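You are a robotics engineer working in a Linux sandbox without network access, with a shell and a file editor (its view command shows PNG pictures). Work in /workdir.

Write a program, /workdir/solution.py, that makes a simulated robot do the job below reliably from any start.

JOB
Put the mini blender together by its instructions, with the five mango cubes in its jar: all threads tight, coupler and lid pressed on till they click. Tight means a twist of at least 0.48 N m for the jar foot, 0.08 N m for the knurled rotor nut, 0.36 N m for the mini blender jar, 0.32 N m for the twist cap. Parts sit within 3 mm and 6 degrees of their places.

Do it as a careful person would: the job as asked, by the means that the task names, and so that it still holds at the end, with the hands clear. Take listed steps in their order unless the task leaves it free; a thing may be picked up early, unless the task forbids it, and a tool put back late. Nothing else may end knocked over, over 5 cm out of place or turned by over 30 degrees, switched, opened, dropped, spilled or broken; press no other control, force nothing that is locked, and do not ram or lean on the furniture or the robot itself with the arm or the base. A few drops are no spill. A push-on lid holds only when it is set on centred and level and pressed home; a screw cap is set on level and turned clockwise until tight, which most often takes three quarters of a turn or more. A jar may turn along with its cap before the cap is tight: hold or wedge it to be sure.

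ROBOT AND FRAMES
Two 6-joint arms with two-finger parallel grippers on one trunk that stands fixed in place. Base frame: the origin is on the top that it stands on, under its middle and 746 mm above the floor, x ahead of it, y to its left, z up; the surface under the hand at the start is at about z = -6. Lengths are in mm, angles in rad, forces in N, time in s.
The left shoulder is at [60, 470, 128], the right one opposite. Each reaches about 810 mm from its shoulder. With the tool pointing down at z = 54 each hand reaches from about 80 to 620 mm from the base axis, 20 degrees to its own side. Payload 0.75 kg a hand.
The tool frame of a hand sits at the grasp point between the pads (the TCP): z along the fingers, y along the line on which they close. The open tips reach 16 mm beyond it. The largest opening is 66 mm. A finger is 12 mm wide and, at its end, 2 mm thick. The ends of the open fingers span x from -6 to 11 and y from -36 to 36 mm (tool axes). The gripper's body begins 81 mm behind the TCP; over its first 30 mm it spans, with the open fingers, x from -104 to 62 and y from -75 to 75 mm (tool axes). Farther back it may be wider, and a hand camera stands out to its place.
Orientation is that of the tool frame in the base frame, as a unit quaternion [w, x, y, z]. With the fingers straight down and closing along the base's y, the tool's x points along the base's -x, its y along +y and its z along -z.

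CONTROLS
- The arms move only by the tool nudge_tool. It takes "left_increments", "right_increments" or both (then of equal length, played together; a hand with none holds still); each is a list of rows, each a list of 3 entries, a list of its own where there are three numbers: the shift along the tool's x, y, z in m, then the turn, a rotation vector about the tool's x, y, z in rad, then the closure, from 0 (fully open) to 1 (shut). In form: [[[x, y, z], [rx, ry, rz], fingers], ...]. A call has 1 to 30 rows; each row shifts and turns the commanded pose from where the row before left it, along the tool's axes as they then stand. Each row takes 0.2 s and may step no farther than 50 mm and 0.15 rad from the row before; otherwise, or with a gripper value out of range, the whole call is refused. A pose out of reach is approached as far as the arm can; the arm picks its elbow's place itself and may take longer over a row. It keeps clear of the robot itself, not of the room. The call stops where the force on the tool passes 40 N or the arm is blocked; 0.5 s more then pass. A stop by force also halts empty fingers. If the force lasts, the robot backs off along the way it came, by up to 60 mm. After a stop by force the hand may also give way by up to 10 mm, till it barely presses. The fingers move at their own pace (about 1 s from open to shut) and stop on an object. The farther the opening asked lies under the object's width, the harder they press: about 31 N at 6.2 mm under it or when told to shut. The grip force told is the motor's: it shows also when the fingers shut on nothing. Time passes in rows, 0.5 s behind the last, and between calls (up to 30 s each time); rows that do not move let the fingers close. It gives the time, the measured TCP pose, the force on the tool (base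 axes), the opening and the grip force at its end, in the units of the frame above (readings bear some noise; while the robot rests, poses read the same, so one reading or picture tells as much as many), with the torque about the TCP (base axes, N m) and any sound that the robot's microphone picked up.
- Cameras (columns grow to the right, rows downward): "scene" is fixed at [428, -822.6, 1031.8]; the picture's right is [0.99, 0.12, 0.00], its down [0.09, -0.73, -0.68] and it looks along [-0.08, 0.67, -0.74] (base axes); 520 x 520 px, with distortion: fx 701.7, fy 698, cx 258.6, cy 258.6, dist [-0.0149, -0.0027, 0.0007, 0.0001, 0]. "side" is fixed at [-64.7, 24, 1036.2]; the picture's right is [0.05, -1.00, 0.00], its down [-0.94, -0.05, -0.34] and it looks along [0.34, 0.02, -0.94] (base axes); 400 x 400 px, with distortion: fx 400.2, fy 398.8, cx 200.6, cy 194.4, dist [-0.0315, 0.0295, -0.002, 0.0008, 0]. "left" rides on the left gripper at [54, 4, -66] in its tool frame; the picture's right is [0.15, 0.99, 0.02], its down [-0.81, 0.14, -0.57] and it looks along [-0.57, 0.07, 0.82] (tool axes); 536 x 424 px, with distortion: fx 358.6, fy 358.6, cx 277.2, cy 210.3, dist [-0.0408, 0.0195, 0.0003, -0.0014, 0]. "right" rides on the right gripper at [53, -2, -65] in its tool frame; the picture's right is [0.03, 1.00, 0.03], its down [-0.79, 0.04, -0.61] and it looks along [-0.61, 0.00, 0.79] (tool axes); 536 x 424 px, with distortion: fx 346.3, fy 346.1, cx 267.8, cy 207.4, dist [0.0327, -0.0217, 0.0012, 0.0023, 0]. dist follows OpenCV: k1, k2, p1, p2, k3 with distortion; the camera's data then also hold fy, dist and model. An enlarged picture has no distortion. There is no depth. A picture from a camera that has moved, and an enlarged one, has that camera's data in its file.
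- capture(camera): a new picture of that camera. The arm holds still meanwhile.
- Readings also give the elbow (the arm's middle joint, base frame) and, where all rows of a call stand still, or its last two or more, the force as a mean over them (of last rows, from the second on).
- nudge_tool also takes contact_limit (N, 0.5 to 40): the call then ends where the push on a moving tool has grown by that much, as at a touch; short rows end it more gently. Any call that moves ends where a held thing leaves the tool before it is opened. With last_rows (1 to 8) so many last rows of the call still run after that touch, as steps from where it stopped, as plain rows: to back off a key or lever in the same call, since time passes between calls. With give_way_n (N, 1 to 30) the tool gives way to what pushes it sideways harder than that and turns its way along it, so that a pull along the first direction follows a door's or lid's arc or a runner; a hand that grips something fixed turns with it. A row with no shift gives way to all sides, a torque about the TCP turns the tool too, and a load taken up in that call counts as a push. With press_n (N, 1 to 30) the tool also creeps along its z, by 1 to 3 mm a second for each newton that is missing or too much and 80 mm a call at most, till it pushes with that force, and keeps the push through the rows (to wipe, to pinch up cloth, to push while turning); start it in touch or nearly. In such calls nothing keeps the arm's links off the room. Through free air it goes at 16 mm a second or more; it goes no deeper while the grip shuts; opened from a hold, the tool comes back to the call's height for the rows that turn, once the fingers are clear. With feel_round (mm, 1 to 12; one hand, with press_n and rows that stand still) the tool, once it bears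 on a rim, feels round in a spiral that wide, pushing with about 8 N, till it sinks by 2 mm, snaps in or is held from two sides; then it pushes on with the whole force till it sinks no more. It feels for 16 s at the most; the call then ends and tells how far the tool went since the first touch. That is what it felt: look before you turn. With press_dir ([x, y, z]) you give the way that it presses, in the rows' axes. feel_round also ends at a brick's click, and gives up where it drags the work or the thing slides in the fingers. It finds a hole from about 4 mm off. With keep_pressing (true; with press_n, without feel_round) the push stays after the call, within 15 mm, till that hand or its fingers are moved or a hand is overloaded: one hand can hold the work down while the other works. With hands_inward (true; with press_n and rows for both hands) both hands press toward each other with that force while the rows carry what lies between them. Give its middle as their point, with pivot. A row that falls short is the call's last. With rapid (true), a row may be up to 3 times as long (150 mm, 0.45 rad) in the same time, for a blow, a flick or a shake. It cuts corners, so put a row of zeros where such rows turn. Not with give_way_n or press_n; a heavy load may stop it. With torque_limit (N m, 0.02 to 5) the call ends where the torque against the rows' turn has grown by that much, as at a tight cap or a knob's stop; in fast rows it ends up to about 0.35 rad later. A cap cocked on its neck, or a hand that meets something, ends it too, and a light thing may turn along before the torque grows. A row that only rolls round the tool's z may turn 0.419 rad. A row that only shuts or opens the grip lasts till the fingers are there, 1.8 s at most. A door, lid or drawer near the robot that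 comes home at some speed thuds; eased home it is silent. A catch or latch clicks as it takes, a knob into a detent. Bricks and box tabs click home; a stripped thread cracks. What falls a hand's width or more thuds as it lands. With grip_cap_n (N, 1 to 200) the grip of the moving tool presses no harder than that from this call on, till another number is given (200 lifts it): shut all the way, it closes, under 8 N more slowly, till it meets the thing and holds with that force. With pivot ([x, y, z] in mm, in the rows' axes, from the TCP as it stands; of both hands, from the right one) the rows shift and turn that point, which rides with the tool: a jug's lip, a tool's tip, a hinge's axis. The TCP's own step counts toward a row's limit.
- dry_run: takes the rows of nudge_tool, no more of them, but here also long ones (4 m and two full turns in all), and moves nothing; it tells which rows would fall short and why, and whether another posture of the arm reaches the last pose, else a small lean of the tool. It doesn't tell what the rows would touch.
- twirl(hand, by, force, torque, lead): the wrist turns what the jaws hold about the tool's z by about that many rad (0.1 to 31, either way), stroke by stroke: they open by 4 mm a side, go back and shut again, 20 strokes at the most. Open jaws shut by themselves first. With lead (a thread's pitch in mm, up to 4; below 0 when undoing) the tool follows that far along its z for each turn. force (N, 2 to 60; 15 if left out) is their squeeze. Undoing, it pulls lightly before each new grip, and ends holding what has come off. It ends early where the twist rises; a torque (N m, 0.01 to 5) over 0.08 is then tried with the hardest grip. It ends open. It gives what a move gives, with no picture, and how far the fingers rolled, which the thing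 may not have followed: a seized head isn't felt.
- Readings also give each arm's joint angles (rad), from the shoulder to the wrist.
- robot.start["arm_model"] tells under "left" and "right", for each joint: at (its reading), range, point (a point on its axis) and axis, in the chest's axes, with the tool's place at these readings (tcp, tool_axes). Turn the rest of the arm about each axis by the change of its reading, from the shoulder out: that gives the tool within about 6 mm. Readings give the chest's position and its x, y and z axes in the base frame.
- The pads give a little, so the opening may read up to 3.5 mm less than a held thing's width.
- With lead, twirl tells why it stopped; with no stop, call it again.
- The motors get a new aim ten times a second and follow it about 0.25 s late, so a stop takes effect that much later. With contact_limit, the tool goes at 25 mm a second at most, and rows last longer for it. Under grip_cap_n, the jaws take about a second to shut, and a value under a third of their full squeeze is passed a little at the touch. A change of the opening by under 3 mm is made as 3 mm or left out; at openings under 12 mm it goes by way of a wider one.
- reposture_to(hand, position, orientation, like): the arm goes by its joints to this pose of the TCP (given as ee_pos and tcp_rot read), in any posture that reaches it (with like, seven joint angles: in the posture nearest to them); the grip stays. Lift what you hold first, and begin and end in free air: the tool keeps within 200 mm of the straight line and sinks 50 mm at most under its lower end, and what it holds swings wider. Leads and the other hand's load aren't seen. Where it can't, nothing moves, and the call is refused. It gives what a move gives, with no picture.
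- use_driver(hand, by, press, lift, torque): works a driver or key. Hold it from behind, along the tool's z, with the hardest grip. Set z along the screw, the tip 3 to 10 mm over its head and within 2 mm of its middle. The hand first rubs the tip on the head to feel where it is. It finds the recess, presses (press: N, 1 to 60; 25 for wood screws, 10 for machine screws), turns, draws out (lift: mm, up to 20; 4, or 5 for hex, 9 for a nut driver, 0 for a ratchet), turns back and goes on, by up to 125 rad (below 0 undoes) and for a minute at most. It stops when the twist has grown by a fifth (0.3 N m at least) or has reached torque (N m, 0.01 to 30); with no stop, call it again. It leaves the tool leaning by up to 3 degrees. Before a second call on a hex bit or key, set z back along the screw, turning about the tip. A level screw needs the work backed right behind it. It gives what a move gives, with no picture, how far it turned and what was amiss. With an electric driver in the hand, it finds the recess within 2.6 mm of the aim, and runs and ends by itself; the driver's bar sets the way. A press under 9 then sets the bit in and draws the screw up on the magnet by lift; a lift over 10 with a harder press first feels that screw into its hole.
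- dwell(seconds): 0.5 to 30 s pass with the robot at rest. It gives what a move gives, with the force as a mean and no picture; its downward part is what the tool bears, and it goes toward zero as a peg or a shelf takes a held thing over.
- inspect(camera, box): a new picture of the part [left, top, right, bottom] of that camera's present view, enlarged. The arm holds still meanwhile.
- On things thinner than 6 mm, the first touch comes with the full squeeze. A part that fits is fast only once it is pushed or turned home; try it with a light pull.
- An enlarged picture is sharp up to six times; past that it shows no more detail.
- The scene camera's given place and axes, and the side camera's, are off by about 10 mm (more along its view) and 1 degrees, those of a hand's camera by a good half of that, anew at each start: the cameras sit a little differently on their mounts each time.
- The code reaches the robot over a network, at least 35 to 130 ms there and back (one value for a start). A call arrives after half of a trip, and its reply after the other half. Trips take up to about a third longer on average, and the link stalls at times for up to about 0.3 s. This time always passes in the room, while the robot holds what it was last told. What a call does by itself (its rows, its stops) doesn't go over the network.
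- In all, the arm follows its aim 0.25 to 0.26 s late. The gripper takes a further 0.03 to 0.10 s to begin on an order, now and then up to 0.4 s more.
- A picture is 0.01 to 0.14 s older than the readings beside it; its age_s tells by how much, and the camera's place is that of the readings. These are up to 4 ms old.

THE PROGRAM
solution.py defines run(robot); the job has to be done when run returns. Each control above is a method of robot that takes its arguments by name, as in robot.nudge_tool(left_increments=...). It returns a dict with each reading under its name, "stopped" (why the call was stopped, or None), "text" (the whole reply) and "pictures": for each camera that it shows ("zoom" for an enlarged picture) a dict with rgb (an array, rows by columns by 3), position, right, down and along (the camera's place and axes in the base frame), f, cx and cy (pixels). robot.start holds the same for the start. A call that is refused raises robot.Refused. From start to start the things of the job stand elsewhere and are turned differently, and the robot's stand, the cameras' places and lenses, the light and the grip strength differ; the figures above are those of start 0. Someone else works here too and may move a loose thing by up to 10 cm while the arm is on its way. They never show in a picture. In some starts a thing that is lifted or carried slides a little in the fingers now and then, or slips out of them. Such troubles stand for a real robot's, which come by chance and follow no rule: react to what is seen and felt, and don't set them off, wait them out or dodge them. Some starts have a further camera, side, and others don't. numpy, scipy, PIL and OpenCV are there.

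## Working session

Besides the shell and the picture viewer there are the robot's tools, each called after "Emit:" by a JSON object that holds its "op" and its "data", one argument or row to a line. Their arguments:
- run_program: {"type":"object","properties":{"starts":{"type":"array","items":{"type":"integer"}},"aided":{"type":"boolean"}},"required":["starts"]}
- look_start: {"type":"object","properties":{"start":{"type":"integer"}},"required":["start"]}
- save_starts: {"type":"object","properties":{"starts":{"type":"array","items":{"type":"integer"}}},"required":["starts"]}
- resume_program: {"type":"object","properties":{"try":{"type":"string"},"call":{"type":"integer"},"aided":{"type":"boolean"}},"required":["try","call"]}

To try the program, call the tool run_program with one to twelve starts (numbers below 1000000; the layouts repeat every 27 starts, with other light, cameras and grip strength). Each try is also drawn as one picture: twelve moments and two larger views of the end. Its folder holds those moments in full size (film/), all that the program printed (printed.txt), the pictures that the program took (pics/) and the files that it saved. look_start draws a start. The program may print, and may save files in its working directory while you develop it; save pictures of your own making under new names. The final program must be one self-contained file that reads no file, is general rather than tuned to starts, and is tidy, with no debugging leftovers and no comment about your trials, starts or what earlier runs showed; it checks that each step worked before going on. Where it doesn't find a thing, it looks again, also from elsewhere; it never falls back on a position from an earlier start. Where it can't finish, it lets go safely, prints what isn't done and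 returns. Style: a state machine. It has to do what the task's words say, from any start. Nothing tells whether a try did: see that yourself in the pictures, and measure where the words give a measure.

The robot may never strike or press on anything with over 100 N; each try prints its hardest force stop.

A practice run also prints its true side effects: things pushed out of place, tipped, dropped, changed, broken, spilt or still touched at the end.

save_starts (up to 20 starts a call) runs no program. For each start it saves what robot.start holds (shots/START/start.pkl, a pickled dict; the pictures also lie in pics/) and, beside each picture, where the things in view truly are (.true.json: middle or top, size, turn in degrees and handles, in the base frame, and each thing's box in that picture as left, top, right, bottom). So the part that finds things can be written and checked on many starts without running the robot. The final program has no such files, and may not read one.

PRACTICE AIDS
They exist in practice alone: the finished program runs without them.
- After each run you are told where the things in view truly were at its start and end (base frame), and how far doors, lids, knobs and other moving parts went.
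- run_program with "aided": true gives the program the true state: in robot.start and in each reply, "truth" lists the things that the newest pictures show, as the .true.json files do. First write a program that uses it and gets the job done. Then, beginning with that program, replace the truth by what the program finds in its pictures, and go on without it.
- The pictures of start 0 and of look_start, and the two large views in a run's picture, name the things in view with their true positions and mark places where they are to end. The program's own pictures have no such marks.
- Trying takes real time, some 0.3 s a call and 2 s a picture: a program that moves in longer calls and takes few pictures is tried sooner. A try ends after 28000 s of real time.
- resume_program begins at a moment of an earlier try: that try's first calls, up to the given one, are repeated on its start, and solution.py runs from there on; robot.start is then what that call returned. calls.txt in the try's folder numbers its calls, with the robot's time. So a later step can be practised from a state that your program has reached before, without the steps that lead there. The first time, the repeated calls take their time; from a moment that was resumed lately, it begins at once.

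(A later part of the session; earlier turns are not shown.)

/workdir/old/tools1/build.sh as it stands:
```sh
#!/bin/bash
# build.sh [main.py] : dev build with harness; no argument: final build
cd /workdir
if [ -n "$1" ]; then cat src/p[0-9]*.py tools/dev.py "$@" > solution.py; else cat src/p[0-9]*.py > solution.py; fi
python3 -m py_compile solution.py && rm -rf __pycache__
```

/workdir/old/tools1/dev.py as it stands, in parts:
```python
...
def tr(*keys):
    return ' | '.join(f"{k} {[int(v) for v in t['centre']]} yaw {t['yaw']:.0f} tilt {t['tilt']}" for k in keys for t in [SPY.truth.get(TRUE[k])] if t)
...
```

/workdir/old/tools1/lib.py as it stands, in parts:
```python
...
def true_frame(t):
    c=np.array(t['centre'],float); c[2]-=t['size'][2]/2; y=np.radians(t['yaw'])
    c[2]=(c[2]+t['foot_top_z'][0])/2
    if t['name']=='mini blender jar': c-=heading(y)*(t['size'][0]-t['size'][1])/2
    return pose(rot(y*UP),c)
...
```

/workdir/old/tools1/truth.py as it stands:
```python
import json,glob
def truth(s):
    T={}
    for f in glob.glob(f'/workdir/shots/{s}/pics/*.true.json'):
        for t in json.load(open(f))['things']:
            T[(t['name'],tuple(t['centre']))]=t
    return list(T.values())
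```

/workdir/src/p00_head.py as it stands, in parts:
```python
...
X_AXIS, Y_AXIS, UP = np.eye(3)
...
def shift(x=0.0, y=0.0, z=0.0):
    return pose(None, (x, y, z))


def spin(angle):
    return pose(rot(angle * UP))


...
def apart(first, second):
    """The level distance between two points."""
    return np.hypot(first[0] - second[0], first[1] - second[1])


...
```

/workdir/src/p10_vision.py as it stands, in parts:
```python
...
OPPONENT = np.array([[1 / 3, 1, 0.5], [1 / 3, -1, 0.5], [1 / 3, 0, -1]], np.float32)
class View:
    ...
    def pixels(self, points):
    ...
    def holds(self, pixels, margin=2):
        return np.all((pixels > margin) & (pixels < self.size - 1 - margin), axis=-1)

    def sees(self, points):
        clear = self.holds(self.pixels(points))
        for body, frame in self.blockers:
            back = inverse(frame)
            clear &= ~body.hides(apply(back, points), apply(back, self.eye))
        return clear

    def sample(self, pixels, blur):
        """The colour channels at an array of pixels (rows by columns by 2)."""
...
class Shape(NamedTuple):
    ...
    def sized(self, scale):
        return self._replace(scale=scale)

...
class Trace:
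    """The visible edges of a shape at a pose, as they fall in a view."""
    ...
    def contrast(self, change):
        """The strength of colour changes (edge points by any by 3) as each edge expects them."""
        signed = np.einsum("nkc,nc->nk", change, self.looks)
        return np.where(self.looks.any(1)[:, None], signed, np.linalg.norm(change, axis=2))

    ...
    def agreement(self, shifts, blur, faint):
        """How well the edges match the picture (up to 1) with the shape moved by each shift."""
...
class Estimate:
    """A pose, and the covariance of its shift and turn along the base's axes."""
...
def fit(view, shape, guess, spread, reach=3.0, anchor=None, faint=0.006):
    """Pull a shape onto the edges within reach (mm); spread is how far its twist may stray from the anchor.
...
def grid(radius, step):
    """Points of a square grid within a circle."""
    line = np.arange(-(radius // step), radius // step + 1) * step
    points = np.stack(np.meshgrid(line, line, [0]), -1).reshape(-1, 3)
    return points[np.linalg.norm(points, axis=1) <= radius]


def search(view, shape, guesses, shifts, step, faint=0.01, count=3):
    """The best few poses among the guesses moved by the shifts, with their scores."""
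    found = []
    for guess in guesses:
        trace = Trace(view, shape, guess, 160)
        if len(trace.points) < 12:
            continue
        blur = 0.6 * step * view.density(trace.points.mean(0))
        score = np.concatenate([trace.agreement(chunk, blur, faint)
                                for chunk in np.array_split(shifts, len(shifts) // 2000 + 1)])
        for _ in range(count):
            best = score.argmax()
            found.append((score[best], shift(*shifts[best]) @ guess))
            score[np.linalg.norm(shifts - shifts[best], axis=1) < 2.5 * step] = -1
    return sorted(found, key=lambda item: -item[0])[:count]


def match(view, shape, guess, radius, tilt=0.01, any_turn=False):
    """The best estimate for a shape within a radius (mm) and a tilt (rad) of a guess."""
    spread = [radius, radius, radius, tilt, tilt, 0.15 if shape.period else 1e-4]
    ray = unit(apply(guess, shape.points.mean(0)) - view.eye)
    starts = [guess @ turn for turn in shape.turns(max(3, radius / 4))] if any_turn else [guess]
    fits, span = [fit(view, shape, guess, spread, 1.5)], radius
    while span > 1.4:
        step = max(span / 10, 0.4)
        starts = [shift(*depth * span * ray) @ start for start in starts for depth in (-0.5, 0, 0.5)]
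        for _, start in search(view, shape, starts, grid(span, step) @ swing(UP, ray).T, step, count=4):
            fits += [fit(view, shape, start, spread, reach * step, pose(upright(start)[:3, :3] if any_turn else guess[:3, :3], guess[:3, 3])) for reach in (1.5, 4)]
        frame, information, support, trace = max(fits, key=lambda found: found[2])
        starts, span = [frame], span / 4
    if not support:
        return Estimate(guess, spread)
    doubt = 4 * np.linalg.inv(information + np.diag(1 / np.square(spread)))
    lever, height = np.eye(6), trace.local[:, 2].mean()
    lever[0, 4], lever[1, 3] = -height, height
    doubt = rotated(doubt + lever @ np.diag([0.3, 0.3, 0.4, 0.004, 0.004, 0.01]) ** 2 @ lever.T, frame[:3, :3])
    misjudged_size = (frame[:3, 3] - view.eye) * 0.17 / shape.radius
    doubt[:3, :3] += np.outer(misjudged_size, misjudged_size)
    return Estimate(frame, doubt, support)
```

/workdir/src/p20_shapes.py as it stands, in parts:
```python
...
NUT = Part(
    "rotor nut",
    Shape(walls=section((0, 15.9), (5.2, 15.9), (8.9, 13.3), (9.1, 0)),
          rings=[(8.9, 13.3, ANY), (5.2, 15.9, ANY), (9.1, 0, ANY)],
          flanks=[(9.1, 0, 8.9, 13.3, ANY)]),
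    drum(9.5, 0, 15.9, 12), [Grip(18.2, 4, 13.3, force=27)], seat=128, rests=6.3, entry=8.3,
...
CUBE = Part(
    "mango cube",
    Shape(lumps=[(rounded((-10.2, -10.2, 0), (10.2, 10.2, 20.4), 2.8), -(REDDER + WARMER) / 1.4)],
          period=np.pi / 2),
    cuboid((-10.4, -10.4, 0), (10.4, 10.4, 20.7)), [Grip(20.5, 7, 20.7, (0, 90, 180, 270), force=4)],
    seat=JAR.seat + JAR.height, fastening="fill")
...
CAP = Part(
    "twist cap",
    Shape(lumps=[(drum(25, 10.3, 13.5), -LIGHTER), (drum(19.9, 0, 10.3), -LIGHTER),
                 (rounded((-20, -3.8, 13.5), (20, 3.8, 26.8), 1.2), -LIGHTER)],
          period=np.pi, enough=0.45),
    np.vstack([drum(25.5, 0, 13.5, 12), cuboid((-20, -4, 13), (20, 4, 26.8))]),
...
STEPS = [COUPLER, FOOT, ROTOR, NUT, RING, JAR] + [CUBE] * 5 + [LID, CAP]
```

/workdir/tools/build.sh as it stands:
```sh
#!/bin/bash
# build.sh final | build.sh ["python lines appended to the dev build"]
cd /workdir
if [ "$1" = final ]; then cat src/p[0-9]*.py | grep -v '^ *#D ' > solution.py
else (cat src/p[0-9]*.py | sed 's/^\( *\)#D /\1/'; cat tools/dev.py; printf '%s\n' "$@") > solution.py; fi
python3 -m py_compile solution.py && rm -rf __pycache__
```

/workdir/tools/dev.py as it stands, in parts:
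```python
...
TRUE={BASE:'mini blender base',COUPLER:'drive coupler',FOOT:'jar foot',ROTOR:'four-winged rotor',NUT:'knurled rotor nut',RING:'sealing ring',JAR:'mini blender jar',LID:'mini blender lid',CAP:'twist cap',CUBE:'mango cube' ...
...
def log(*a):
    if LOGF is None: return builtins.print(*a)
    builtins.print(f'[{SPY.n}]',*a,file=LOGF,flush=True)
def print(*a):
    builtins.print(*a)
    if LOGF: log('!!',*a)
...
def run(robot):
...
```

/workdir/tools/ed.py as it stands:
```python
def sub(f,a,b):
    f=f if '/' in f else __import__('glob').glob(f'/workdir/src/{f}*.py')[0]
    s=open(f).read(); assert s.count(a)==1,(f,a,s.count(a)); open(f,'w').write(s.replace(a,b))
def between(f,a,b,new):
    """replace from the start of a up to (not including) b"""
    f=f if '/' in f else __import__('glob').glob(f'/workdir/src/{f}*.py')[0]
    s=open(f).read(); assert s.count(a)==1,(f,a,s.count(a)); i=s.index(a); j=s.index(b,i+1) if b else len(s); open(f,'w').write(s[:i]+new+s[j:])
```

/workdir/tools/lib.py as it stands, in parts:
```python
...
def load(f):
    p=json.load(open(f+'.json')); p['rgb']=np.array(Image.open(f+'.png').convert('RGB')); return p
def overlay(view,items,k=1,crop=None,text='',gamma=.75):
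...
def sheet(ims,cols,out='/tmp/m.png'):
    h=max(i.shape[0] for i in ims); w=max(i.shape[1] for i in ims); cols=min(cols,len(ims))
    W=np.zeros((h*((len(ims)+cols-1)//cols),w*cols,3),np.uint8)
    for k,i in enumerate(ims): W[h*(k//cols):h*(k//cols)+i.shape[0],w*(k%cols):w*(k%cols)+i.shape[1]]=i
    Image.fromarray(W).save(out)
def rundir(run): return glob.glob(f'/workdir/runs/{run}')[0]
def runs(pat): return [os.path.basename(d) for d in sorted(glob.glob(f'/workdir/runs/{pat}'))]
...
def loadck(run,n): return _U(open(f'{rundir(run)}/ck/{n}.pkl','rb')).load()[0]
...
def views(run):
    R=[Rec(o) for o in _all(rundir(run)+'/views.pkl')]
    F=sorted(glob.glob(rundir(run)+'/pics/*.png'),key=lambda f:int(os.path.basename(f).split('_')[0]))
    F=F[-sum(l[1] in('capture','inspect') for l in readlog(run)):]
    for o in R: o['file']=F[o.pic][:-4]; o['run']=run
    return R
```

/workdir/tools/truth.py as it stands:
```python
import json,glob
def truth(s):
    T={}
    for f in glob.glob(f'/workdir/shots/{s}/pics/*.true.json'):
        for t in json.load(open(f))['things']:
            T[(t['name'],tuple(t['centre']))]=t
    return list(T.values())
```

Emit:
{"op": "run_program", "data": {
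  "starts": [1,2,4,5,8,9,11,15],
  "aided": true
}}

```text
start 1: the program ran to its end; ended at 258 s after 102 calls; force stops 0; side effects: none; picture: runs/045_start1/film.png
truly, at the start (base frame, mm): mini blender base middle [315.0, 88.0, 43.0], turned 100.0 degrees; four-winged rotor middle [282.0, 394.0, 7.0], turned -156.0 degrees; sealing ring middle [429.0, 393.0, 24.0], turned 77.0 degrees; mango cube middle [279.0, -289.0, 17.0], turned -31.0 degrees; mango cube middle [315.0, 331.0, 9.0], turned 89.0 degrees; mango cube middle [326.0, -282.0, 17.0], turned -90.0 degrees; mango cube middle [280.0, -250.0, 17.0], turned -104.0 degrees; mango cube middle [152.0, -254.0, 5.0], turned 67.0 degrees; drive coupler middle [270.0, 253.0, 7.0], turned 90.0 degrees; jar foot middle [436.0, 268.0, 24.0], turned 10.0 degrees; knurled rotor nut middle [340.0, -232.0, 15.0], turned 108.0 degrees; mini blender jar middle [450.0, -186.0, 63.0], turned 136.0 degrees; mini blender lid middle [294.0, -135.0, 14.0], turned -166.0 degrees; twist cap middle [448.0, -309.0, 12.0], turned 149.0 degrees; small fruit board middle [320.0, -270.0, 3.0], turned 89.0 degrees; blender jar tray middle [366.0, -203.0, 2.0], turned -91.0 degrees
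truly, at the end (base frame, mm): mini blender base middle [315.0, 88.0, 43.0], turned 100.0 degrees; four-winged rotor middle [282.0, 394.0, 7.0], turned -156.0 degrees; sealing ring middle [429.0, 393.0, 24.0], turned 77.0 degrees; mango cube middle [279.0, -289.0, 17.0], turned -31.0 degrees; mango cube middle [315.0, 331.0, 9.0], turned 89.0 degrees; mango cube middle [326.0, -282.0, 17.0], turned -90.0 degrees; mango cube middle [280.0, -250.0, 17.0], turned -104.0 degrees; mango cube middle [152.0, -254.0, 5.0], turned 67.0 degrees; drive coupler middle [270.0, 253.0, 7.0], turned 90.0 degrees; jar foot middle [436.0, 268.0, 24.0], turned 10.0 degrees; knurled rotor nut middle [340.0, -232.0, 15.0], turned 108.0 degrees; mini blender jar middle [450.0, -186.0, 63.0], turned 136.0 degrees; mini blender lid middle [294.0, -135.0, 14.0], turned -166.0 degrees; twist cap middle [448.0, -309.0, 12.0], turned 149.0 degrees; small fruit board middle [320.0, -270.0, 3.0], turned 89.0 degrees; blender parts tray middle [354.0, 338.0, 9.0], turned -91.0 degrees

start 2: the program ran to its end; ended at 262 s after 103 calls; force stops 0; side effects: none; picture: runs/045_start2/film.png
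truly, at the start (base frame, mm): mini blender base middle [383.0, 36.0, 46.0], turned -122.0 degrees; four-winged rotor middle [336.0, 348.0, 10.0], turned 140.0 degrees; sealing ring middle [473.0, 309.0, 28.0], turned 89.0 degrees; mango cube middle [204.0, -379.0, 21.0], turned 5.0 degrees; mango cube middle [327.0, 252.0, 13.0], turned 51.0 degrees; mango cube middle [244.0, -374.0, 21.0], turned -95.0 degrees; mango cube middle [251.0, -333.0, 21.0], turned 21.0 degrees; mango cube middle [308.0, -319.0, 21.0], turned 49.0 degrees; drive coupler middle [302.0, 216.0, 10.0], turned -88.0 degrees; jar foot middle [444.0, 194.0, 27.0], turned -132.0 degrees; knurled rotor nut middle [211.0, -341.0, 18.0], turned -56.0 degrees; mini blender jar middle [357.0, -191.0, 66.0], turned -40.0 degrees; mini blender lid middle [212.0, -224.0, 18.0], turned -12.0 degrees; twist cap middle [406.0, -323.0, 16.0], turned -115.0 degrees; blender jar tray middle [290.0, -271.0, 6.0], turned -75.0 degrees; small fruit board middle [260.0, -344.0, 7.0], turned 105.0 degrees
truly, at the end (base frame, mm): mini blender base middle [383.0, 36.0, 46.0], turned -122.0 degrees; four-winged rotor middle [336.0, 348.0, 10.0], turned 140.0 degrees; sealing ring middle [473.0, 309.0, 28.0], turned 89.0 degrees; mango cube middle [204.0, -379.0, 21.0], turned 5.0 degrees; mango cube middle [327.0, 252.0, 13.0], turned 51.0 degrees; mango cube middle [244.0, -374.0, 21.0], turned -95.0 degrees; mango cube middle [251.0, -333.0, 21.0], turned 21.0 degrees; mango cube middle [308.0, -319.0, 21.0], turned 49.0 degrees; drive coupler middle [302.0, 216.0, 10.0], turned -88.0 degrees; jar foot middle [444.0, 194.0, 27.0], turned -132.0 degrees; knurled rotor nut middle [211.0, -341.0, 18.0],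 turned -56.0 degrees; mini blender jar middle [357.0, -191.0, 66.0], turned -40.0 degrees; mini blender lid middle [212.0, -224.0, 18.0], turned -12.0 degrees; twist cap middle [406.0, -323.0, 16.0], turned -115.0 degrees; small fruit board middle [260.0, -344.0, 7.0], turned 105.0 degrees; blender parts tray middle [396.0, 261.0, 12.0], turned -95.0 degrees

start 4: the program ran to its end; ended at 267 s after 105 calls; force stops 0; side effects: none; picture: runs/045_start4/film.png
truly, at the start (base frame, mm): mini blender base middle [367.0, 54.0, 45.0], turned 142.0 degrees; four-winged rotor middle [276.0, 364.0, 9.0], turned 63.0 degrees; sealing ring middle [425.0, 350.0, 27.0], turned 87.0 degrees; mango cube middle [178.0, -322.0, 20.0], turned 114.0 degrees; mango cube middle [190.0, -271.0, 20.0], turned -19.0 degrees; mango cube middle [291.0, 307.0, 12.0], turned 146.0 degrees; mango cube middle [256.0, -261.0, 20.0], turned -109.0 degrees; mango cube middle [111.0, -240.0, 8.0], turned -8.0 degrees; drive coupler middle [260.0, 248.0, 9.0], turned 179.0 degrees; jar foot middle [414.0, 219.0, 26.0], turned 54.0 degrees; knurled rotor nut middle [256.0, -327.0, 18.0], turned 129.0 degrees; mini blender jar middle [381.0, -181.0, 66.0], turned -38.0 degrees; mini blender lid middle [244.0, -162.0, 17.0], turned -122.0 degrees; twist cap middle [367.0, -327.0, 15.0], turned -75.0 degrees; mini blender leaflet middle [586.0, 0.0, 140.0], turned -95.0 degrees; blender jar tray middle [300.0, -233.0, 5.0], turned -93.0 degrees
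truly, at the end (base frame, mm): mini blender base middle [367.0, 54.0, 45.0], turned 142.0 degrees; four-winged rotor middle [276.0, 364.0, 9.0], turned 63.0 degrees; sealing ring middle [425.0, 350.0, 27.0], turned 87.0 degrees; mango cube middle [178.0, -322.0, 20.0], turned 114.0 degrees; mango cube middle [190.0, -271.0, 20.0], turned -19.0 degrees; mango cube middle [291.0, 307.0, 12.0], turned 146.0 degrees; mango cube middle [256.0, -261.0, 20.0], turned -109.0 degrees; mango cube middle [111.0, -240.0, 8.0], turned -8.0 degrees; drive coupler middle [260.0, 248.0, 9.0], turned 179.0 degrees; jar foot middle [414.0, 219.0, 26.0], turned 54.0 degrees; knurled rotor nut middle [256.0, -327.0, 18.0], turned 129.0 degrees; mini blender jar middle [381.0, -181.0, 66.0], turned -38.0 degrees; mini blender lid middle [244.0, -162.0, 17.0], turned -122.0 degrees; twist cap middle [367.0, -327.0, 15.0], turned -75.0 degrees; small fruit board middle [248.0, -296.0, 6.0], turned 87.0 degrees; blender jar tray middle [300.0, -233.0, 5.0], turned -93.0 degrees

start 5: the program ran to its end; ended at 263 s after 104 calls; force stops 0; side effects: none; picture: runs/045_start5/film.png
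truly, at the start (base frame, mm): mini blender base middle [353.0, 67.0, 43.0], turned -34.0 degrees; four-winged rotor middle [258.0, 418.0, 6.0], turned -77.0 degrees; sealing ring middle [405.0, 414.0, 25.0], turned -80.0 degrees; mango cube middle [292.0, 325.0, 9.0], turned 36.0 degrees; mango cube middle [409.0, -270.0, 16.0], turned 19.0 degrees; mango cube middle [367.0, -223.0, 16.0], turned 30.0 degrees; mango cube middle [362.0, -277.0, 16.0], turned 114.0 degrees; mango cube middle [220.0, -314.0, 5.0], turned 29.0 degrees; drive coupler middle [233.0, 288.0, 6.0], turned 5.0 degrees; jar foot middle [428.0, 300.0, 24.0], turned 7.0 degrees; knurled rotor nut middle [427.0, -237.0, 14.0], turned 168.0 degrees; mini blender jar middle [463.0, -123.0, 65.0], turned -178.0 degrees; mini blender lid middle [331.0, -143.0, 14.0], turned 45.0 degrees; twist cap middle [502.0, -247.0, 12.0], turned 164.0 degrees; blender jar tray middle [398.0, -189.0, 1.0], turned -80.0 degrees; small fruit board middle [363.0, -256.0, 2.0], turned -84.0 degrees
truly, at the end (base frame, mm): mini blender base middle [353.0, 67.0, 43.0], turned -34.0 degrees; four-winged rotor middle [258.0, 418.0, 6.0], turned -77.0 degrees; sealing ring middle [405.0, 414.0, 25.0], turned -80.0 degrees; mango cube middle [292.0, 325.0, 9.0], turned 36.0 degrees; mango cube middle [409.0, -270.0, 16.0], turned 19.0 degrees; mango cube middle [367.0, -223.0, 16.0], turned 30.0 degrees; mango cube middle [362.0, -277.0, 16.0], turned 114.0 degrees; mango cube middle [220.0, -314.0, 5.0], turned 29.0 degrees; drive coupler middle [233.0, 288.0, 6.0], turned 5.0 degrees; jar foot middle [428.0, 300.0, 24.0], turned 7.0 degrees; knurled rotor nut middle [427.0, -237.0, 14.0], turned 168.0 degrees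; mini blender jar middle [463.0, -123.0, 65.0], turned -178.0 degrees; mini blender lid middle [331.0, -143.0, 14.0], turned 45.0 degrees; twist cap middle [502.0, -247.0, 12.0], turned 164.0 degrees; small fruit board middle [363.0, -256.0, 2.0], turned -84.0 degrees; blender parts tray middle [331.0, 348.0, 8.0], turned -84.0 degrees

start 8: the program ran to its end; ended at 266 s after 105 calls; force stops 0; side effects: none; picture: runs/045_start8/film.png
truly, at the start (base frame, mm): mini blender base middle [280.0, -47.0, 45.0], turned 68.0 degrees; four-winged rotor middle [242.0, 362.0, 8.0], turned -85.0 degrees; sealing ring middle [387.0, 307.0, 26.0], turned 75.0 degrees; mango cube middle [99.0, -269.0, 19.0], turned -72.0 degrees; mango cube middle [260.0, 268.0, 11.0], turned 70.0 degrees; mango cube middle [145.0, -341.0, 19.0], turned 83.0 degrees; mango cube middle [151.0, -281.0, 19.0], turned 31.0 degrees; mango cube middle [-18.0, -270.0, 7.0], turned -176.0 degrees; drive coupler middle [202.0, 193.0, 8.0], turned 140.0 degrees; jar foot middle [344.0, 186.0, 26.0], turned 44.0 degrees; knurled rotor nut middle [88.0, -332.0, 16.0], turned -165.0 degrees; mini blender jar middle [287.0, -238.0, 66.0], turned -97.0 degrees; mini blender lid middle [143.0, -181.0, 16.0], turned -35.0 degrees; twist cap middle [253.0, -345.0, 14.0], turned -98.0 degrees; green mango bottle middle [157.0, -637.0, 66.0], turned -1.0 degrees; blender parts tray middle [305.0, 264.0, 11.0], turned -102.0 degrees
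truly, at the end (base frame, mm): mini blender base middle [280.0, -47.0, 45.0], turned 68.0 degrees; four-winged rotor middle [242.0, 362.0, 8.0], turned -85.0 degrees; sealing ring middle [387.0, 307.0, 26.0], turned 75.0 degrees; mango cube middle [99.0, -269.0, 19.0], turned -72.0 degrees; mango cube middle [260.0, 268.0, 11.0], turned 70.0 degrees; mango cube middle [145.0, -341.0, 19.0], turned 83.0 degrees; mango cube middle [151.0, -281.0, 19.0], turned 31.0 degrees; mango cube middle [-18.0, -270.0, 7.0], turned -176.0 degrees; drive coupler middle [202.0, 193.0, 8.0], turned 140.0 degrees; jar foot middle [344.0, 186.0, 26.0], turned 44.0 degrees; knurled rotor nut middle [88.0, -332.0, 16.0], turned -165.0 degrees; mini blender jar middle [287.0, -238.0, 66.0], turned -97.0 degrees; mini blender lid middle [143.0, -181.0, 16.0], turned -35.0 degrees; twist cap middle [253.0, -345.0, 14.0], turned -98.0 degrees; small fruit board middle [136.0, -313.0, 5.0], turned 78.0 degrees; blender parts tray middle [305.0, 264.0, 11.0], turned -102.0 degrees

start 9: the program ran to its end; ended at 258 s after 101 calls; force stops 0; side effects: none; picture: runs/045_start9/film.png
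truly, at the start (base frame, mm): mini blender base middle [342.0, -32.0, 47.0], turned -163.0 degrees; four-winged rotor middle [321.0, 332.0, 11.0], turned -134.0 degrees; sealing ring middle [492.0, 310.0, 30.0], turned 69.0 degrees; mango cube middle [341.0, 278.0, 13.0], turned -44.0 degrees; mango cube middle [239.0, -292.0, 21.0], turned -99.0 degrees; mango cube middle [288.0, -329.0, 21.0], turned -126.0 degrees; mango cube middle [289.0, -283.0, 21.0], turned -54.0 degrees; mango cube middle [340.0, -305.0, 21.0], turned -31.0 degrees; drive coupler middle [276.0, 218.0, 11.0], turned 168.0 degrees; jar foot middle [467.0, 220.0, 28.0], turned -26.0 degrees; knurled rotor nut middle [222.0, -335.0, 19.0], turned -120.0 degrees; mini blender jar middle [418.0, -245.0, 68.0], turned -62.0 degrees; mini blender lid middle [273.0, -202.0, 18.0], turned -177.0 degrees; twist cap middle [389.0, -324.0, 16.0], turned 119.0 degrees; blender jar tray middle [330.0, -262.0, 6.0], turned -98.0 degrees; blender parts tray middle [404.0, 263.0, 13.0], turned -98.0 degrees
truly, at the end (base frame, mm): mini blender base middle [342.0, -32.0, 47.0], turned -163.0 degrees; four-winged rotor middle [321.0, 332.0, 11.0], turned -134.0 degrees; sealing ring middle [492.0, 310.0, 30.0], turned 69.0 degrees; mango cube middle [341.0, 278.0, 13.0], turned -44.0 degrees; mango cube middle [239.0, -292.0, 21.0], turned -99.0 degrees; mango cube middle [288.0, -329.0, 21.0], turned -126.0 degrees; mango cube middle [289.0, -283.0, 21.0], turned -54.0 degrees; mango cube middle [340.0, -305.0, 21.0], turned -31.0 degrees; drive coupler middle [276.0, 218.0, 11.0], turned 168.0 degrees; jar foot middle [467.0, 220.0, 28.0], turned -26.0 degrees; knurled rotor nut middle [222.0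, -335.0, 19.0], turned -120.0 degrees; mini blender jar middle [418.0, -245.0, 68.0], turned -62.0 degrees; mini blender lid middle [273.0, -202.0, 18.0], turned -177.0 degrees; twist cap middle [389.0, -324.0, 16.0], turned 119.0 degrees; small fruit board middle [273.0, -314.0, 7.0], turned 82.0 degrees; blender jar tray middle [330.0, -262.0, 6.0], turned -98.0 degrees

start 11: the program ran to its end; ended at 271 s after 106 calls; force stops 0; side effects: none; picture: runs/045_start11/film.png
truly, at the start (base frame, mm): mini blender base middle [376.0, 7.0, 46.0], turned -118.0 degrees; four-winged rotor middle [280.0, 375.0, 11.0], turned 171.0 degrees; sealing ring middle [435.0, 354.0, 29.0], turned 94.0 degrees; mango cube middle [298.0, -306.0, 21.0], turned -16.0 degrees; mango cube middle [291.0, -267.0, 21.0], turned -113.0 degrees; mango cube middle [343.0, -313.0, 21.0], turned -170.0 degrees; mango cube middle [358.0, -258.0, 21.0], turned -93.0 degrees; mango cube middle [187.0, -239.0, 9.0], turned 138.0 degrees; drive coupler middle [260.0, 211.0, 11.0], turned -175.0 degrees; jar foot middle [429.0, 235.0, 28.0], turned 21.0 degrees; knurled rotor nut middle [324.0, 284.0, 11.0], turned -171.0 degrees; mini blender jar middle [470.0, -173.0, 66.0], turned 111.0 degrees; mini blender lid middle [300.0, -180.0, 18.0], turned -98.0 degrees; twist cap middle [489.0, -271.0, 16.0], turned -45.0 degrees; small fruit board middle [342.0, -287.0, 7.0], turned 96.0 degrees; blender jar tray middle [382.0, -220.0, 6.0], turned -81.0 degrees
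truly, at the end (base frame, mm): mini blender base middle [376.0, 7.0, 46.0], turned -118.0 degrees; four-winged rotor middle [280.0, 375.0, 11.0], turned 171.0 degrees; sealing ring middle [435.0, 354.0, 29.0], turned 94.0 degrees; mango cube middle [298.0, -306.0, 21.0], turned -16.0 degrees; mango cube middle [291.0, -267.0, 21.0], turned -113.0 degrees; mango cube middle [343.0, -313.0, 21.0], turned -170.0 degrees; mango cube middle [358.0, -258.0, 21.0], turned -93.0 degrees; mango cube middle [187.0, -239.0, 9.0], turned 138.0 degrees; drive coupler middle [260.0, 211.0, 11.0], turned -175.0 degrees; jar foot middle [429.0, 235.0, 28.0], turned 21.0 degrees; knurled rotor nut middle [324.0, 284.0, 11.0], turned -171.0 degrees; mini blender jar middle [470.0, -173.0, 66.0], turned 111.0 degrees; mini blender lid middle [300.0, -180.0, 18.0], turned -98.0 degrees; twist cap middle [489.0, -271.0, 16.0], turned -45.0 degrees; small fruit board middle [342.0, -287.0, 7.0], turned 96.0 degrees; blender parts tray middle [360.0, 295.0, 13.0], turned -88.0 degrees

start 15: the program ran to its end; ended at 281 s after 106 calls; force stops 0; side effects: none; picture: runs/045_start15/film.png
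truly, at the start (base frame, mm): mini blender base middle [353.0, -34.0, 42.0], turned 81.0 degrees; four-winged rotor middle [266.0, 348.0, 4.0], turned 105.0 degrees; sealing ring middle [416.0, 317.0, 23.0], turned 87.0 degrees; mango cube middle [263.0, 259.0, 7.0], turned 126.0 degrees; mango cube middle [219.0, -306.0, 15.0], turned -61.0 degrees; mango cube middle [270.0, -331.0, 15.0], turned 28.0 degrees; mango cube middle [277.0, -279.0, 15.0], turned 60.0 degrees; mango cube middle [123.0, -300.0, 3.0], turned 14.0 degrees; drive coupler middle [205.0, 200.0, 4.0], turned -34.0 degrees; jar foot middle [367.0, 229.0, 22.0], turned -151.0 degrees; knurled rotor nut middle [221.0, -356.0, 12.0], turned 54.0 degrees; mini blender jar middle [382.0, -221.0, 63.0], turned -88.0 degrees; mini blender lid middle [260.0, -200.0, 12.0], turned -89.0 degrees; twist cap middle [404.0, -335.0, 10.0], turned -150.0 degrees; blender jar tray middle [313.0, -261.0, -1.0], turned -94.0 degrees; small fruit board middle [269.0, -316.0, 0.0], turned 94.0 degrees
truly, at the end (base frame, mm): mini blender base middle [353.0, -34.0, 42.0], turned 81.0 degrees; four-winged rotor middle [266.0, 348.0, 4.0], turned 105.0 degrees; sealing ring middle [416.0, 317.0, 23.0], turned 87.0 degrees; mango cube middle [263.0, 259.0, 7.0], turned 126.0 degrees; mango cube middle [219.0, -306.0, 15.0], turned -61.0 degrees; mango cube middle [270.0, -331.0, 15.0], turned 28.0 degrees; mango cube middle [277.0, -279.0, 15.0], turned 60.0 degrees; mango cube middle [123.0, -300.0, 3.0], turned 14.0 degrees; drive coupler middle [205.0, 200.0, 4.0], turned -34.0 degrees; jar foot middle [367.0, 229.0, 22.0], turned -151.0 degrees; knurled rotor nut middle [221.0, -356.0, 12.0], turned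 54.0 degrees; mini blender jar middle [382.0, -221.0, 63.0], turned -88.0 degrees; mini blender lid middle [260.0, -200.0, 12.0], turned -89.0 degrees; twist cap middle [404.0, -335.0, 10.0], turned -150.0 degrees; small fruit board middle [269.0, -316.0, 0.0], turned 94.0 degrees; blender parts tray middle [327.0, 277.0, 7.0], turned -102.0 degrees
```

```bash
cd /workdir
for d in runs/045*; do echo $d; grep -h '!!\|unseen\|survey: no\|>>' $d/dev.txt | cut -c1-100; grep 'survey right' $d/dev.txt | tail -1 | cut -c1-100; done
cat > /tmp/c.py <<'E'
exec(open('/workdir/tools/lib.py').read())
import collections,re
S=collections.defaultdict(list); E=collections.defaultdict(list)
for r in runs('045*'):
    for o in views(r):
        if o.kind not in('scan',None): S[o.kind.name].append(o.found.support)
    T=open(rundir(r)+'/dev.txt').read(); num=lambda s:np.array(s.split(),float)
    g=num(re.findall(r'survey right.*off \[(.*?)\]',T)[-1])
    for k,v in re.findall(r'located (.*) at.*off \[(.*?)\]',T): E[k].append(num(v)-g)
for k,v in S.items(): print(k,np.percentile(v,[0,10,50,100]),np.mean(E[k],0) if E[k] else '',np.std(E[k],0) if E[k] else '')
E
python3 /tmp/c.py
```

```text
runs/045_start1
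[36] survey right base 0.89 at [313.1  85.9  -2.5] off [-1.9 -2.1  2.2] 0.9885 [ 2.28  0.25  0.18 -7
runs/045_start11
[39] survey right base 0.88 at [374.5   5.6   0.1] off [-1.5 -1.4  0.8] 0.967 [ 0.78 -0.1  -0.05 -2.
runs/045_start15
[39] survey right base 0.92 at [356.3 -35.3  -4.3] off [ 3.3 -1.3  3.5] 1.0299 [ 0.47 -0.1  -0.09 -0
runs/045_start2
[36] survey right base 0.95 at [379.4  35.3   0.1] off [-3.6 -0.7  1.1] 0.9753 [ 1.06 -0.17  0.26 -2
runs/045_start4
[39] survey right base 0.88 at [363.3  53.2  -1.5] off [-3.7 -0.8  0.7] 0.9854 [-0.14  0.04  0.14 -0
runs/045_start5
[38] survey right base 0.9 at [351.2  67.7  -3.1] off [-1.8  0.7  3.1] 1.023 [-0.91 -0.25 -0.06  2.6
runs/045_start8
[38] survey right base 0.93 at [277.1 -49.2  -1.7] off [-2.9 -2.2  1.3] 0.995 [-0.1  -0.09 -0.01 -0.
runs/045_start9
[36] survey right base 0.91 at [345.3 -28.6   1.1] off [3.3 3.4 2.1] 0.9943 [-1.29 -0.35 -0.05  4.97
base [0.86 0.89 0.92 0.97]  
coupler [0.9  0.93 0.95 0.97] [ 0.74 -0.1  -0.78] [1.4  1.19 0.55]
jar foot [0.78 0.78 0.83 0.88] [ 0.68 -0.31  1.62] [1.19 0.55 0.51]
rotor [0.83 0.84 0.91 0.96] [ 0.81  0.04 -0.45] [2.06 0.44 0.74]
rotor nut [0.71 0.75 0.85 0.92] [-0.49  0.36 -0.83] [2.08 1.07 0.96]
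sealing ring [0.7  0.71 0.76 0.84] [ 0.78 -0.21 -0.44] [1.88 0.94 0.79]
jar [0.61 0.65 0.71 0.77] [-0.4  -0.64 -0.71] [1.34 0.72 1.14]
lid [0.8  0.8  0.84 0.89] [ 0.1   0.41 -0.46] [1.15 0.79 0.52]
twist cap [0.48 0.54 0.62 0.72] [-0.55  0.22 -1.48] [2.08 0.7  1.34]
mango cube [0.64 0.68 0.75 0.87] [-0.04  0.22 -2.28] [1.92 1.23 1.33]
```

```bash
cd /workdir; cat > /tmp/c.py <<'E'
exec(open('/workdir/tools/lib.py').read())
import re
from multiprocessing import Pool
cv2.setNumThreads(1)
def gauge(r): return np.array(re.findall(r'survey right.*off \[(.*?)\]',open(rundir(r)+'/dev.txt').read())[-1].split(),float)
def job(r):
    out=[]; g=gauge(r); V=views(r); last=V[-1]
    for o in V:
        if o.kind!='scan': continue
        v=o.view; t0=time.process_time()
        sh=grid(300,2.5); sh=sh[v.sees(o.centre+sh)]
        for part in dict.fromkeys(STEPS):
            shape=part.shape.sized(o.scale); T=[true_frame(t)[:3,3]+g for t in (last.cubes if part is CUBE else [last.truth[TRUE[part]]])]
            G=[shift(*o.centre+l*UP)@spin(a) for l in part.levels for a in np.unique(np.arange(5)*shape.period/5)]
            C=search(v,shape,G,sh,2.5,count=40); K=[]
            for s,f in C:
                if all(apart(f[:3,3],k[1][:3,3])>8 for k in K): K.append((s,f))
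            for s,f in K[:8 if part is CUBE else 3]:
                e=match(v,shape,f,4,any_turn=True); tr=Trace(v,shape,e.frame)
                if len(tr.points)<10: continue
                ag=tr.agreement(np.zeros((1,3)),.7,.01)[0]
                d=[np.linalg.norm(v.pixels(t+part.height/2*UP)-v.pixels(e.place+part.height/2*UP)) for t in T]
                c=v.sample((tr.pixels.mean(0)+(tr.pixels-tr.pixels.mean(0))*.6)[None],.7)[0]
                out.append(dict(run=r,n=o.n,part=part.name,s=s,sup=e.support,ag=ag,share=tr.share,d=min(d),which=int(np.argmin(d)),frame=e.frame,col=np.median(np.log(c)@OPPONENT,0)))
    print(r,time.process_time()-t0)
    return out
with Pool(2) as p: O=sum(p.map(job,runs('045*')),[])
pickle.dump(O,open('/tmp/cand.pkl','wb'))
E
OMP_NUM_THREADS=1 timeout 570 python3 /tmp/c.py; cat > /tmp/d.py <<'E'
import pickle,numpy as np
np.set_printoptions(precision=2,suppress=True,linewidth=200)
O=pickle.load(open('/tmp/cand.pkl','rb'))
for p in dict.fromkeys(o['part'] for o in O):
    T=[o for o in O if o['part']==p and o['d']<7 and o['share']>.8]; F=[o for o in O if o['part']==p and o['d']>20 and o['share']>.8]
    print(p,len(T),len(F),len({(o['run'],o['which']) for o in T}),'col',np.percentile([o['col'] for o in T],[0,100],axis=0).T.ravel())
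    print('   ',*[f"{k} T{np.percentile([o[k] for o in T],[0,10,50])} F{np.percentile([o[k] for o in F],[90,99,100])}" for k in('s','sup','ag')])
E
python3 /tmp/d.py
```

```text
Traceback (most recent call last):
  File "/tmp/d.py", line 3, in <module>
    O=pickle.load(open('/tmp/cand.pkl','rb'))
                  ~~~~^^^^^^^^^^^^^^^^^^^^^^
FileNotFoundError: [Errno 2] No such file or directory: '/tmp/cand.pkl'
```

```bash
cd /workdir; pkill -f /tmp/c.py; cat > /tmp/t.py <<'E'
exec(open('/workdir/tools/lib.py').read())
import cProfile
o=[o for o in views('045_start1') if o.kind=='scan'][0]; v=o.view; sh=grid(300,2.5); sh=sh[v.sees(o.centre+sh)]; print(len(sh))
cProfile.run("search(v,NUT.shape,[shift(*o.centre)],sh,2.5)",'/tmp/p'); import pstats; pstats.Stats('/tmp/p').sort_stats('tottime').print_stats(8)
E
OMP_NUM_THREADS=1 timeout 100 python3 /tmp/t.py | cut -c1-150
```

```text
30945
Mon Jan  4 10:46:40 2027    /tmp/p

         2850 function calls in 0.658 seconds

   Ordered by: internal time
   List reduced from 123 to 8 due to restriction <8>

   ncalls  tottime  percall  cumtime  percall filename:lineno(function)
      148    0.163    0.001    0.163    0.001 {method 'reduce' of 'numpy.ufunc' objects}
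       19    0.162    0.009    0.165    0.009 /workdir/src/p10_vision.py:28(pixels)
       48    0.075    0.002    0.163    0.003 /workdir/src/p10_vision.py:235(<genexpr>)
       64    0.061    0.001    0.061    0.001 {remap}
       32    0.048    0.002    0.048    0.002 {built-in method numpy._core._multiarray_umath.c_einsum}
       16    0.043    0.003    0.643    0.040 /workdir/src/p10_vision.py:230(agreement)
       48    0.023    0.000    0.358    0.007 /workdir/src/p10_vision.py:236(<genexpr>)
       17    0.021    0.001    0.075    0.004 /workdir/src/p10_vision.py:50(holds)
```

```bash
cd /workdir; cat > /tmp/e.py <<'E'
exec(open('/workdir/tools/ed.py').read())
sub('p10','''        return np.all((pixels > margin) & (pixels < self.size - 1 - margin), axis=-1)''','''        within = (pixels > margin) & (pixels < self.size - 1 - margin)
        return within[..., 0] & within[..., 1]''')
sub('p10','signed, np.linalg.norm(change, axis=2))','signed, np.sqrt(np.einsum("nkc,nkc->nk", change, change)))')
between('p10','''        score = np.concatenate([trace''','''def match(''','''        likely = shifts
        if len(shifts) > 1000:
            likely = shifts[np.argsort(-Trace(view, shape, guess, 24).agreement(shifts, blur, faint))[:1000]]
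        scores = trace.agreement(likely, blur, faint)
        found += [(scores[k], shift(*likely[k]) @ guess) for k in np.argsort(-scores)[:8 * count]]
    best = []
    for score, frame in sorted(found, key=lambda item: -item[0]):
        if len(best) < count and all(np.linalg.norm((frame - other)[:3, 3]) > 2.5 * step for _, other in best):
            best.append((score, frame))
    return best


''')
E
python3 /tmp/e.py; python3 - <<'E'
s=open('/tmp/c.py').read()
s=s.replace("C=search(v,shape,G,sh,2.5,count=40); K=[]","K=search(v,shape,G,sh,3,count=8); C=[]").replace('grid(300,2.5)','grid(300,3)').replace("with Pool(2) as p: O=sum(p.map(job,runs('045*')),[])\npickle.dump(O,open('/tmp/cand.pkl','wb'))","k=int(sys.argv[1]); pickle.dump(sum(map(job,runs('045*')[k::2]),[]),open(f'/tmp/cand{k}.pkl','wb'))").replace("e=match(v,shape,f,4,any_turn=True);","F=fit(v,shape,f,[4,4,4,.01,.01,.3 if shape.period else 1e-4],5); e=Estimate(F[0],[1]*6,F[2]);")
open('/tmp/c.py','w').write(s)
s=open('/tmp/d.py').read().replace("pickle.load(open('/tmp/cand.pkl','rb'))","sum((pickle.load(open(f'/tmp/cand{k}.pkl','rb')) for k in (0,1)),[])"); open('/tmp/d.py','w').write(s)
E
export OMP_NUM_THREADS=1; timeout 560 python3 /tmp/c.py 0 & timeout 560 python3 /tmp/c.py 1; wait; python3 /tmp/d.py
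```

```text
045_start11 2.572830240000002
045_start2 2.920094595000002
045_start5 2.9245763549999992
045_start9 3.0421715829999982
045_start1 2.4924879410000003
045_start15 2.9156012960000055
045_start4 3.0515717619999947
045_start8 2.8232738429999813
coupler 33 251 8 col [ 4.94  5.3  -0.05  0.06 -0.    0.08]
    s T[0.34 0.38 0.45] F[0.38 0.41 0.46] sup T[0.67 0.79 0.85] F[0.52 0.59 0.64] ag T[0.53 0.65 0.71] F[0.33 0.38 0.46]
jar foot 66 188 8 col [ 4.68  5.29 -0.06  0.05 -0.07  0.04]
    s T[0.5  0.55 0.69] F[0.68 0.73 0.76] sup T[0.26 0.37 0.59] F[0.4  0.45 0.49] ag T[0.42 0.5  0.78] F[0.61 0.67 0.68]
rotor 20 256 8 col [ 4.71  5.13 -0.06  0.05 -0.07  0.04]
    s T[0.38 0.42 0.47] F[0.39 0.44 0.52] sup T[0.62 0.66 0.77] F[0.55 0.62 0.63] ag T[0.5  0.52 0.71] F[0.35 0.41 0.51]
rotor nut 27 247 8 col [4.51 5.09 0.12 0.26 0.7  1.27]
    s T[0.66 0.69 0.79] F[0.76 0.83 0.85] sup T[0.47 0.61 0.75] F[0.58 0.68 0.73] ag T[0.64 0.69 0.77] F[0.63 0.74 0.76]
sealing ring 41 198 8 col [ 4.4   4.81 -0.05  0.06 -0.08  0.03]
    s T[0.67 0.7  0.94] F[0.62 0.67 0.72] sup T[0.22 0.28 0.73] F[0.42 0.48 0.5 ] ag T[0.58 0.63 0.99] F[0.59 0.68 0.71]
jar 12 185 6 col [ 4.79  5.08 -0.08  0.01 -0.04  0.04]
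    s T[0.29 0.3  0.34] F[0.41 0.44 0.44] sup T[0.36 0.47 0.57] F[0.36 0.4  0.42] ag T[0.26 0.3  0.5 ] F[0.4  0.45 0.47]
mango cube 199 376 40 col [4.64 5.26 0.13 0.36 0.41 1.08]
    s T[0.46 0.58 0.91] F[0.82 0.91 0.93] sup T[0.2  0.35 0.53] F[0.58 0.69 0.73] ag T[0.29 0.53 0.94] F[0.63 0.79 0.9 ]
lid 56 195 8 col [ 3.6   4.34 -0.08  0.04 -0.09  0.01]
    s T[0.51 0.58 0.69] F[0.75 0.8  0.8 ] sup T[0.34 0.43 0.66] F[0.42 0.45 0.47] ag T[0.5  0.62 0.78] F[0.63 0.71 0.72]
twist cap 22 193 8 col [ 4.97  5.26 -0.04  0.12 -0.04  0.04]
    s T[0.47 0.55 0.65] F[0.62 0.66 0.71] sup T[0.36 0.42 0.65] F[0.43 0.5  0.53] ag T[0.49 0.53 0.61] F[0.52 0.57 0.63]
```

```bash
cd /workdir; cat > /tmp/t.py <<'E'
exec(open('/workdir/tools/lib.py').read())
V=[o for r in runs('045*') for o in views(r)]
ims=[]
for p in (CAP,CUBE,NUT): ims+=[overlay(o.view,[(o.sh,o.found.frame)],crop=330,text=f'{o.run} {o.found.support:.2f}',gamma=1.3) for o in [o for o in V if o.kind is p][::(7 if p is CUBE else 3)][:5]]
sheet(ims,5)
E
python3 /tmp/t.py
```

```text
(no output)
```

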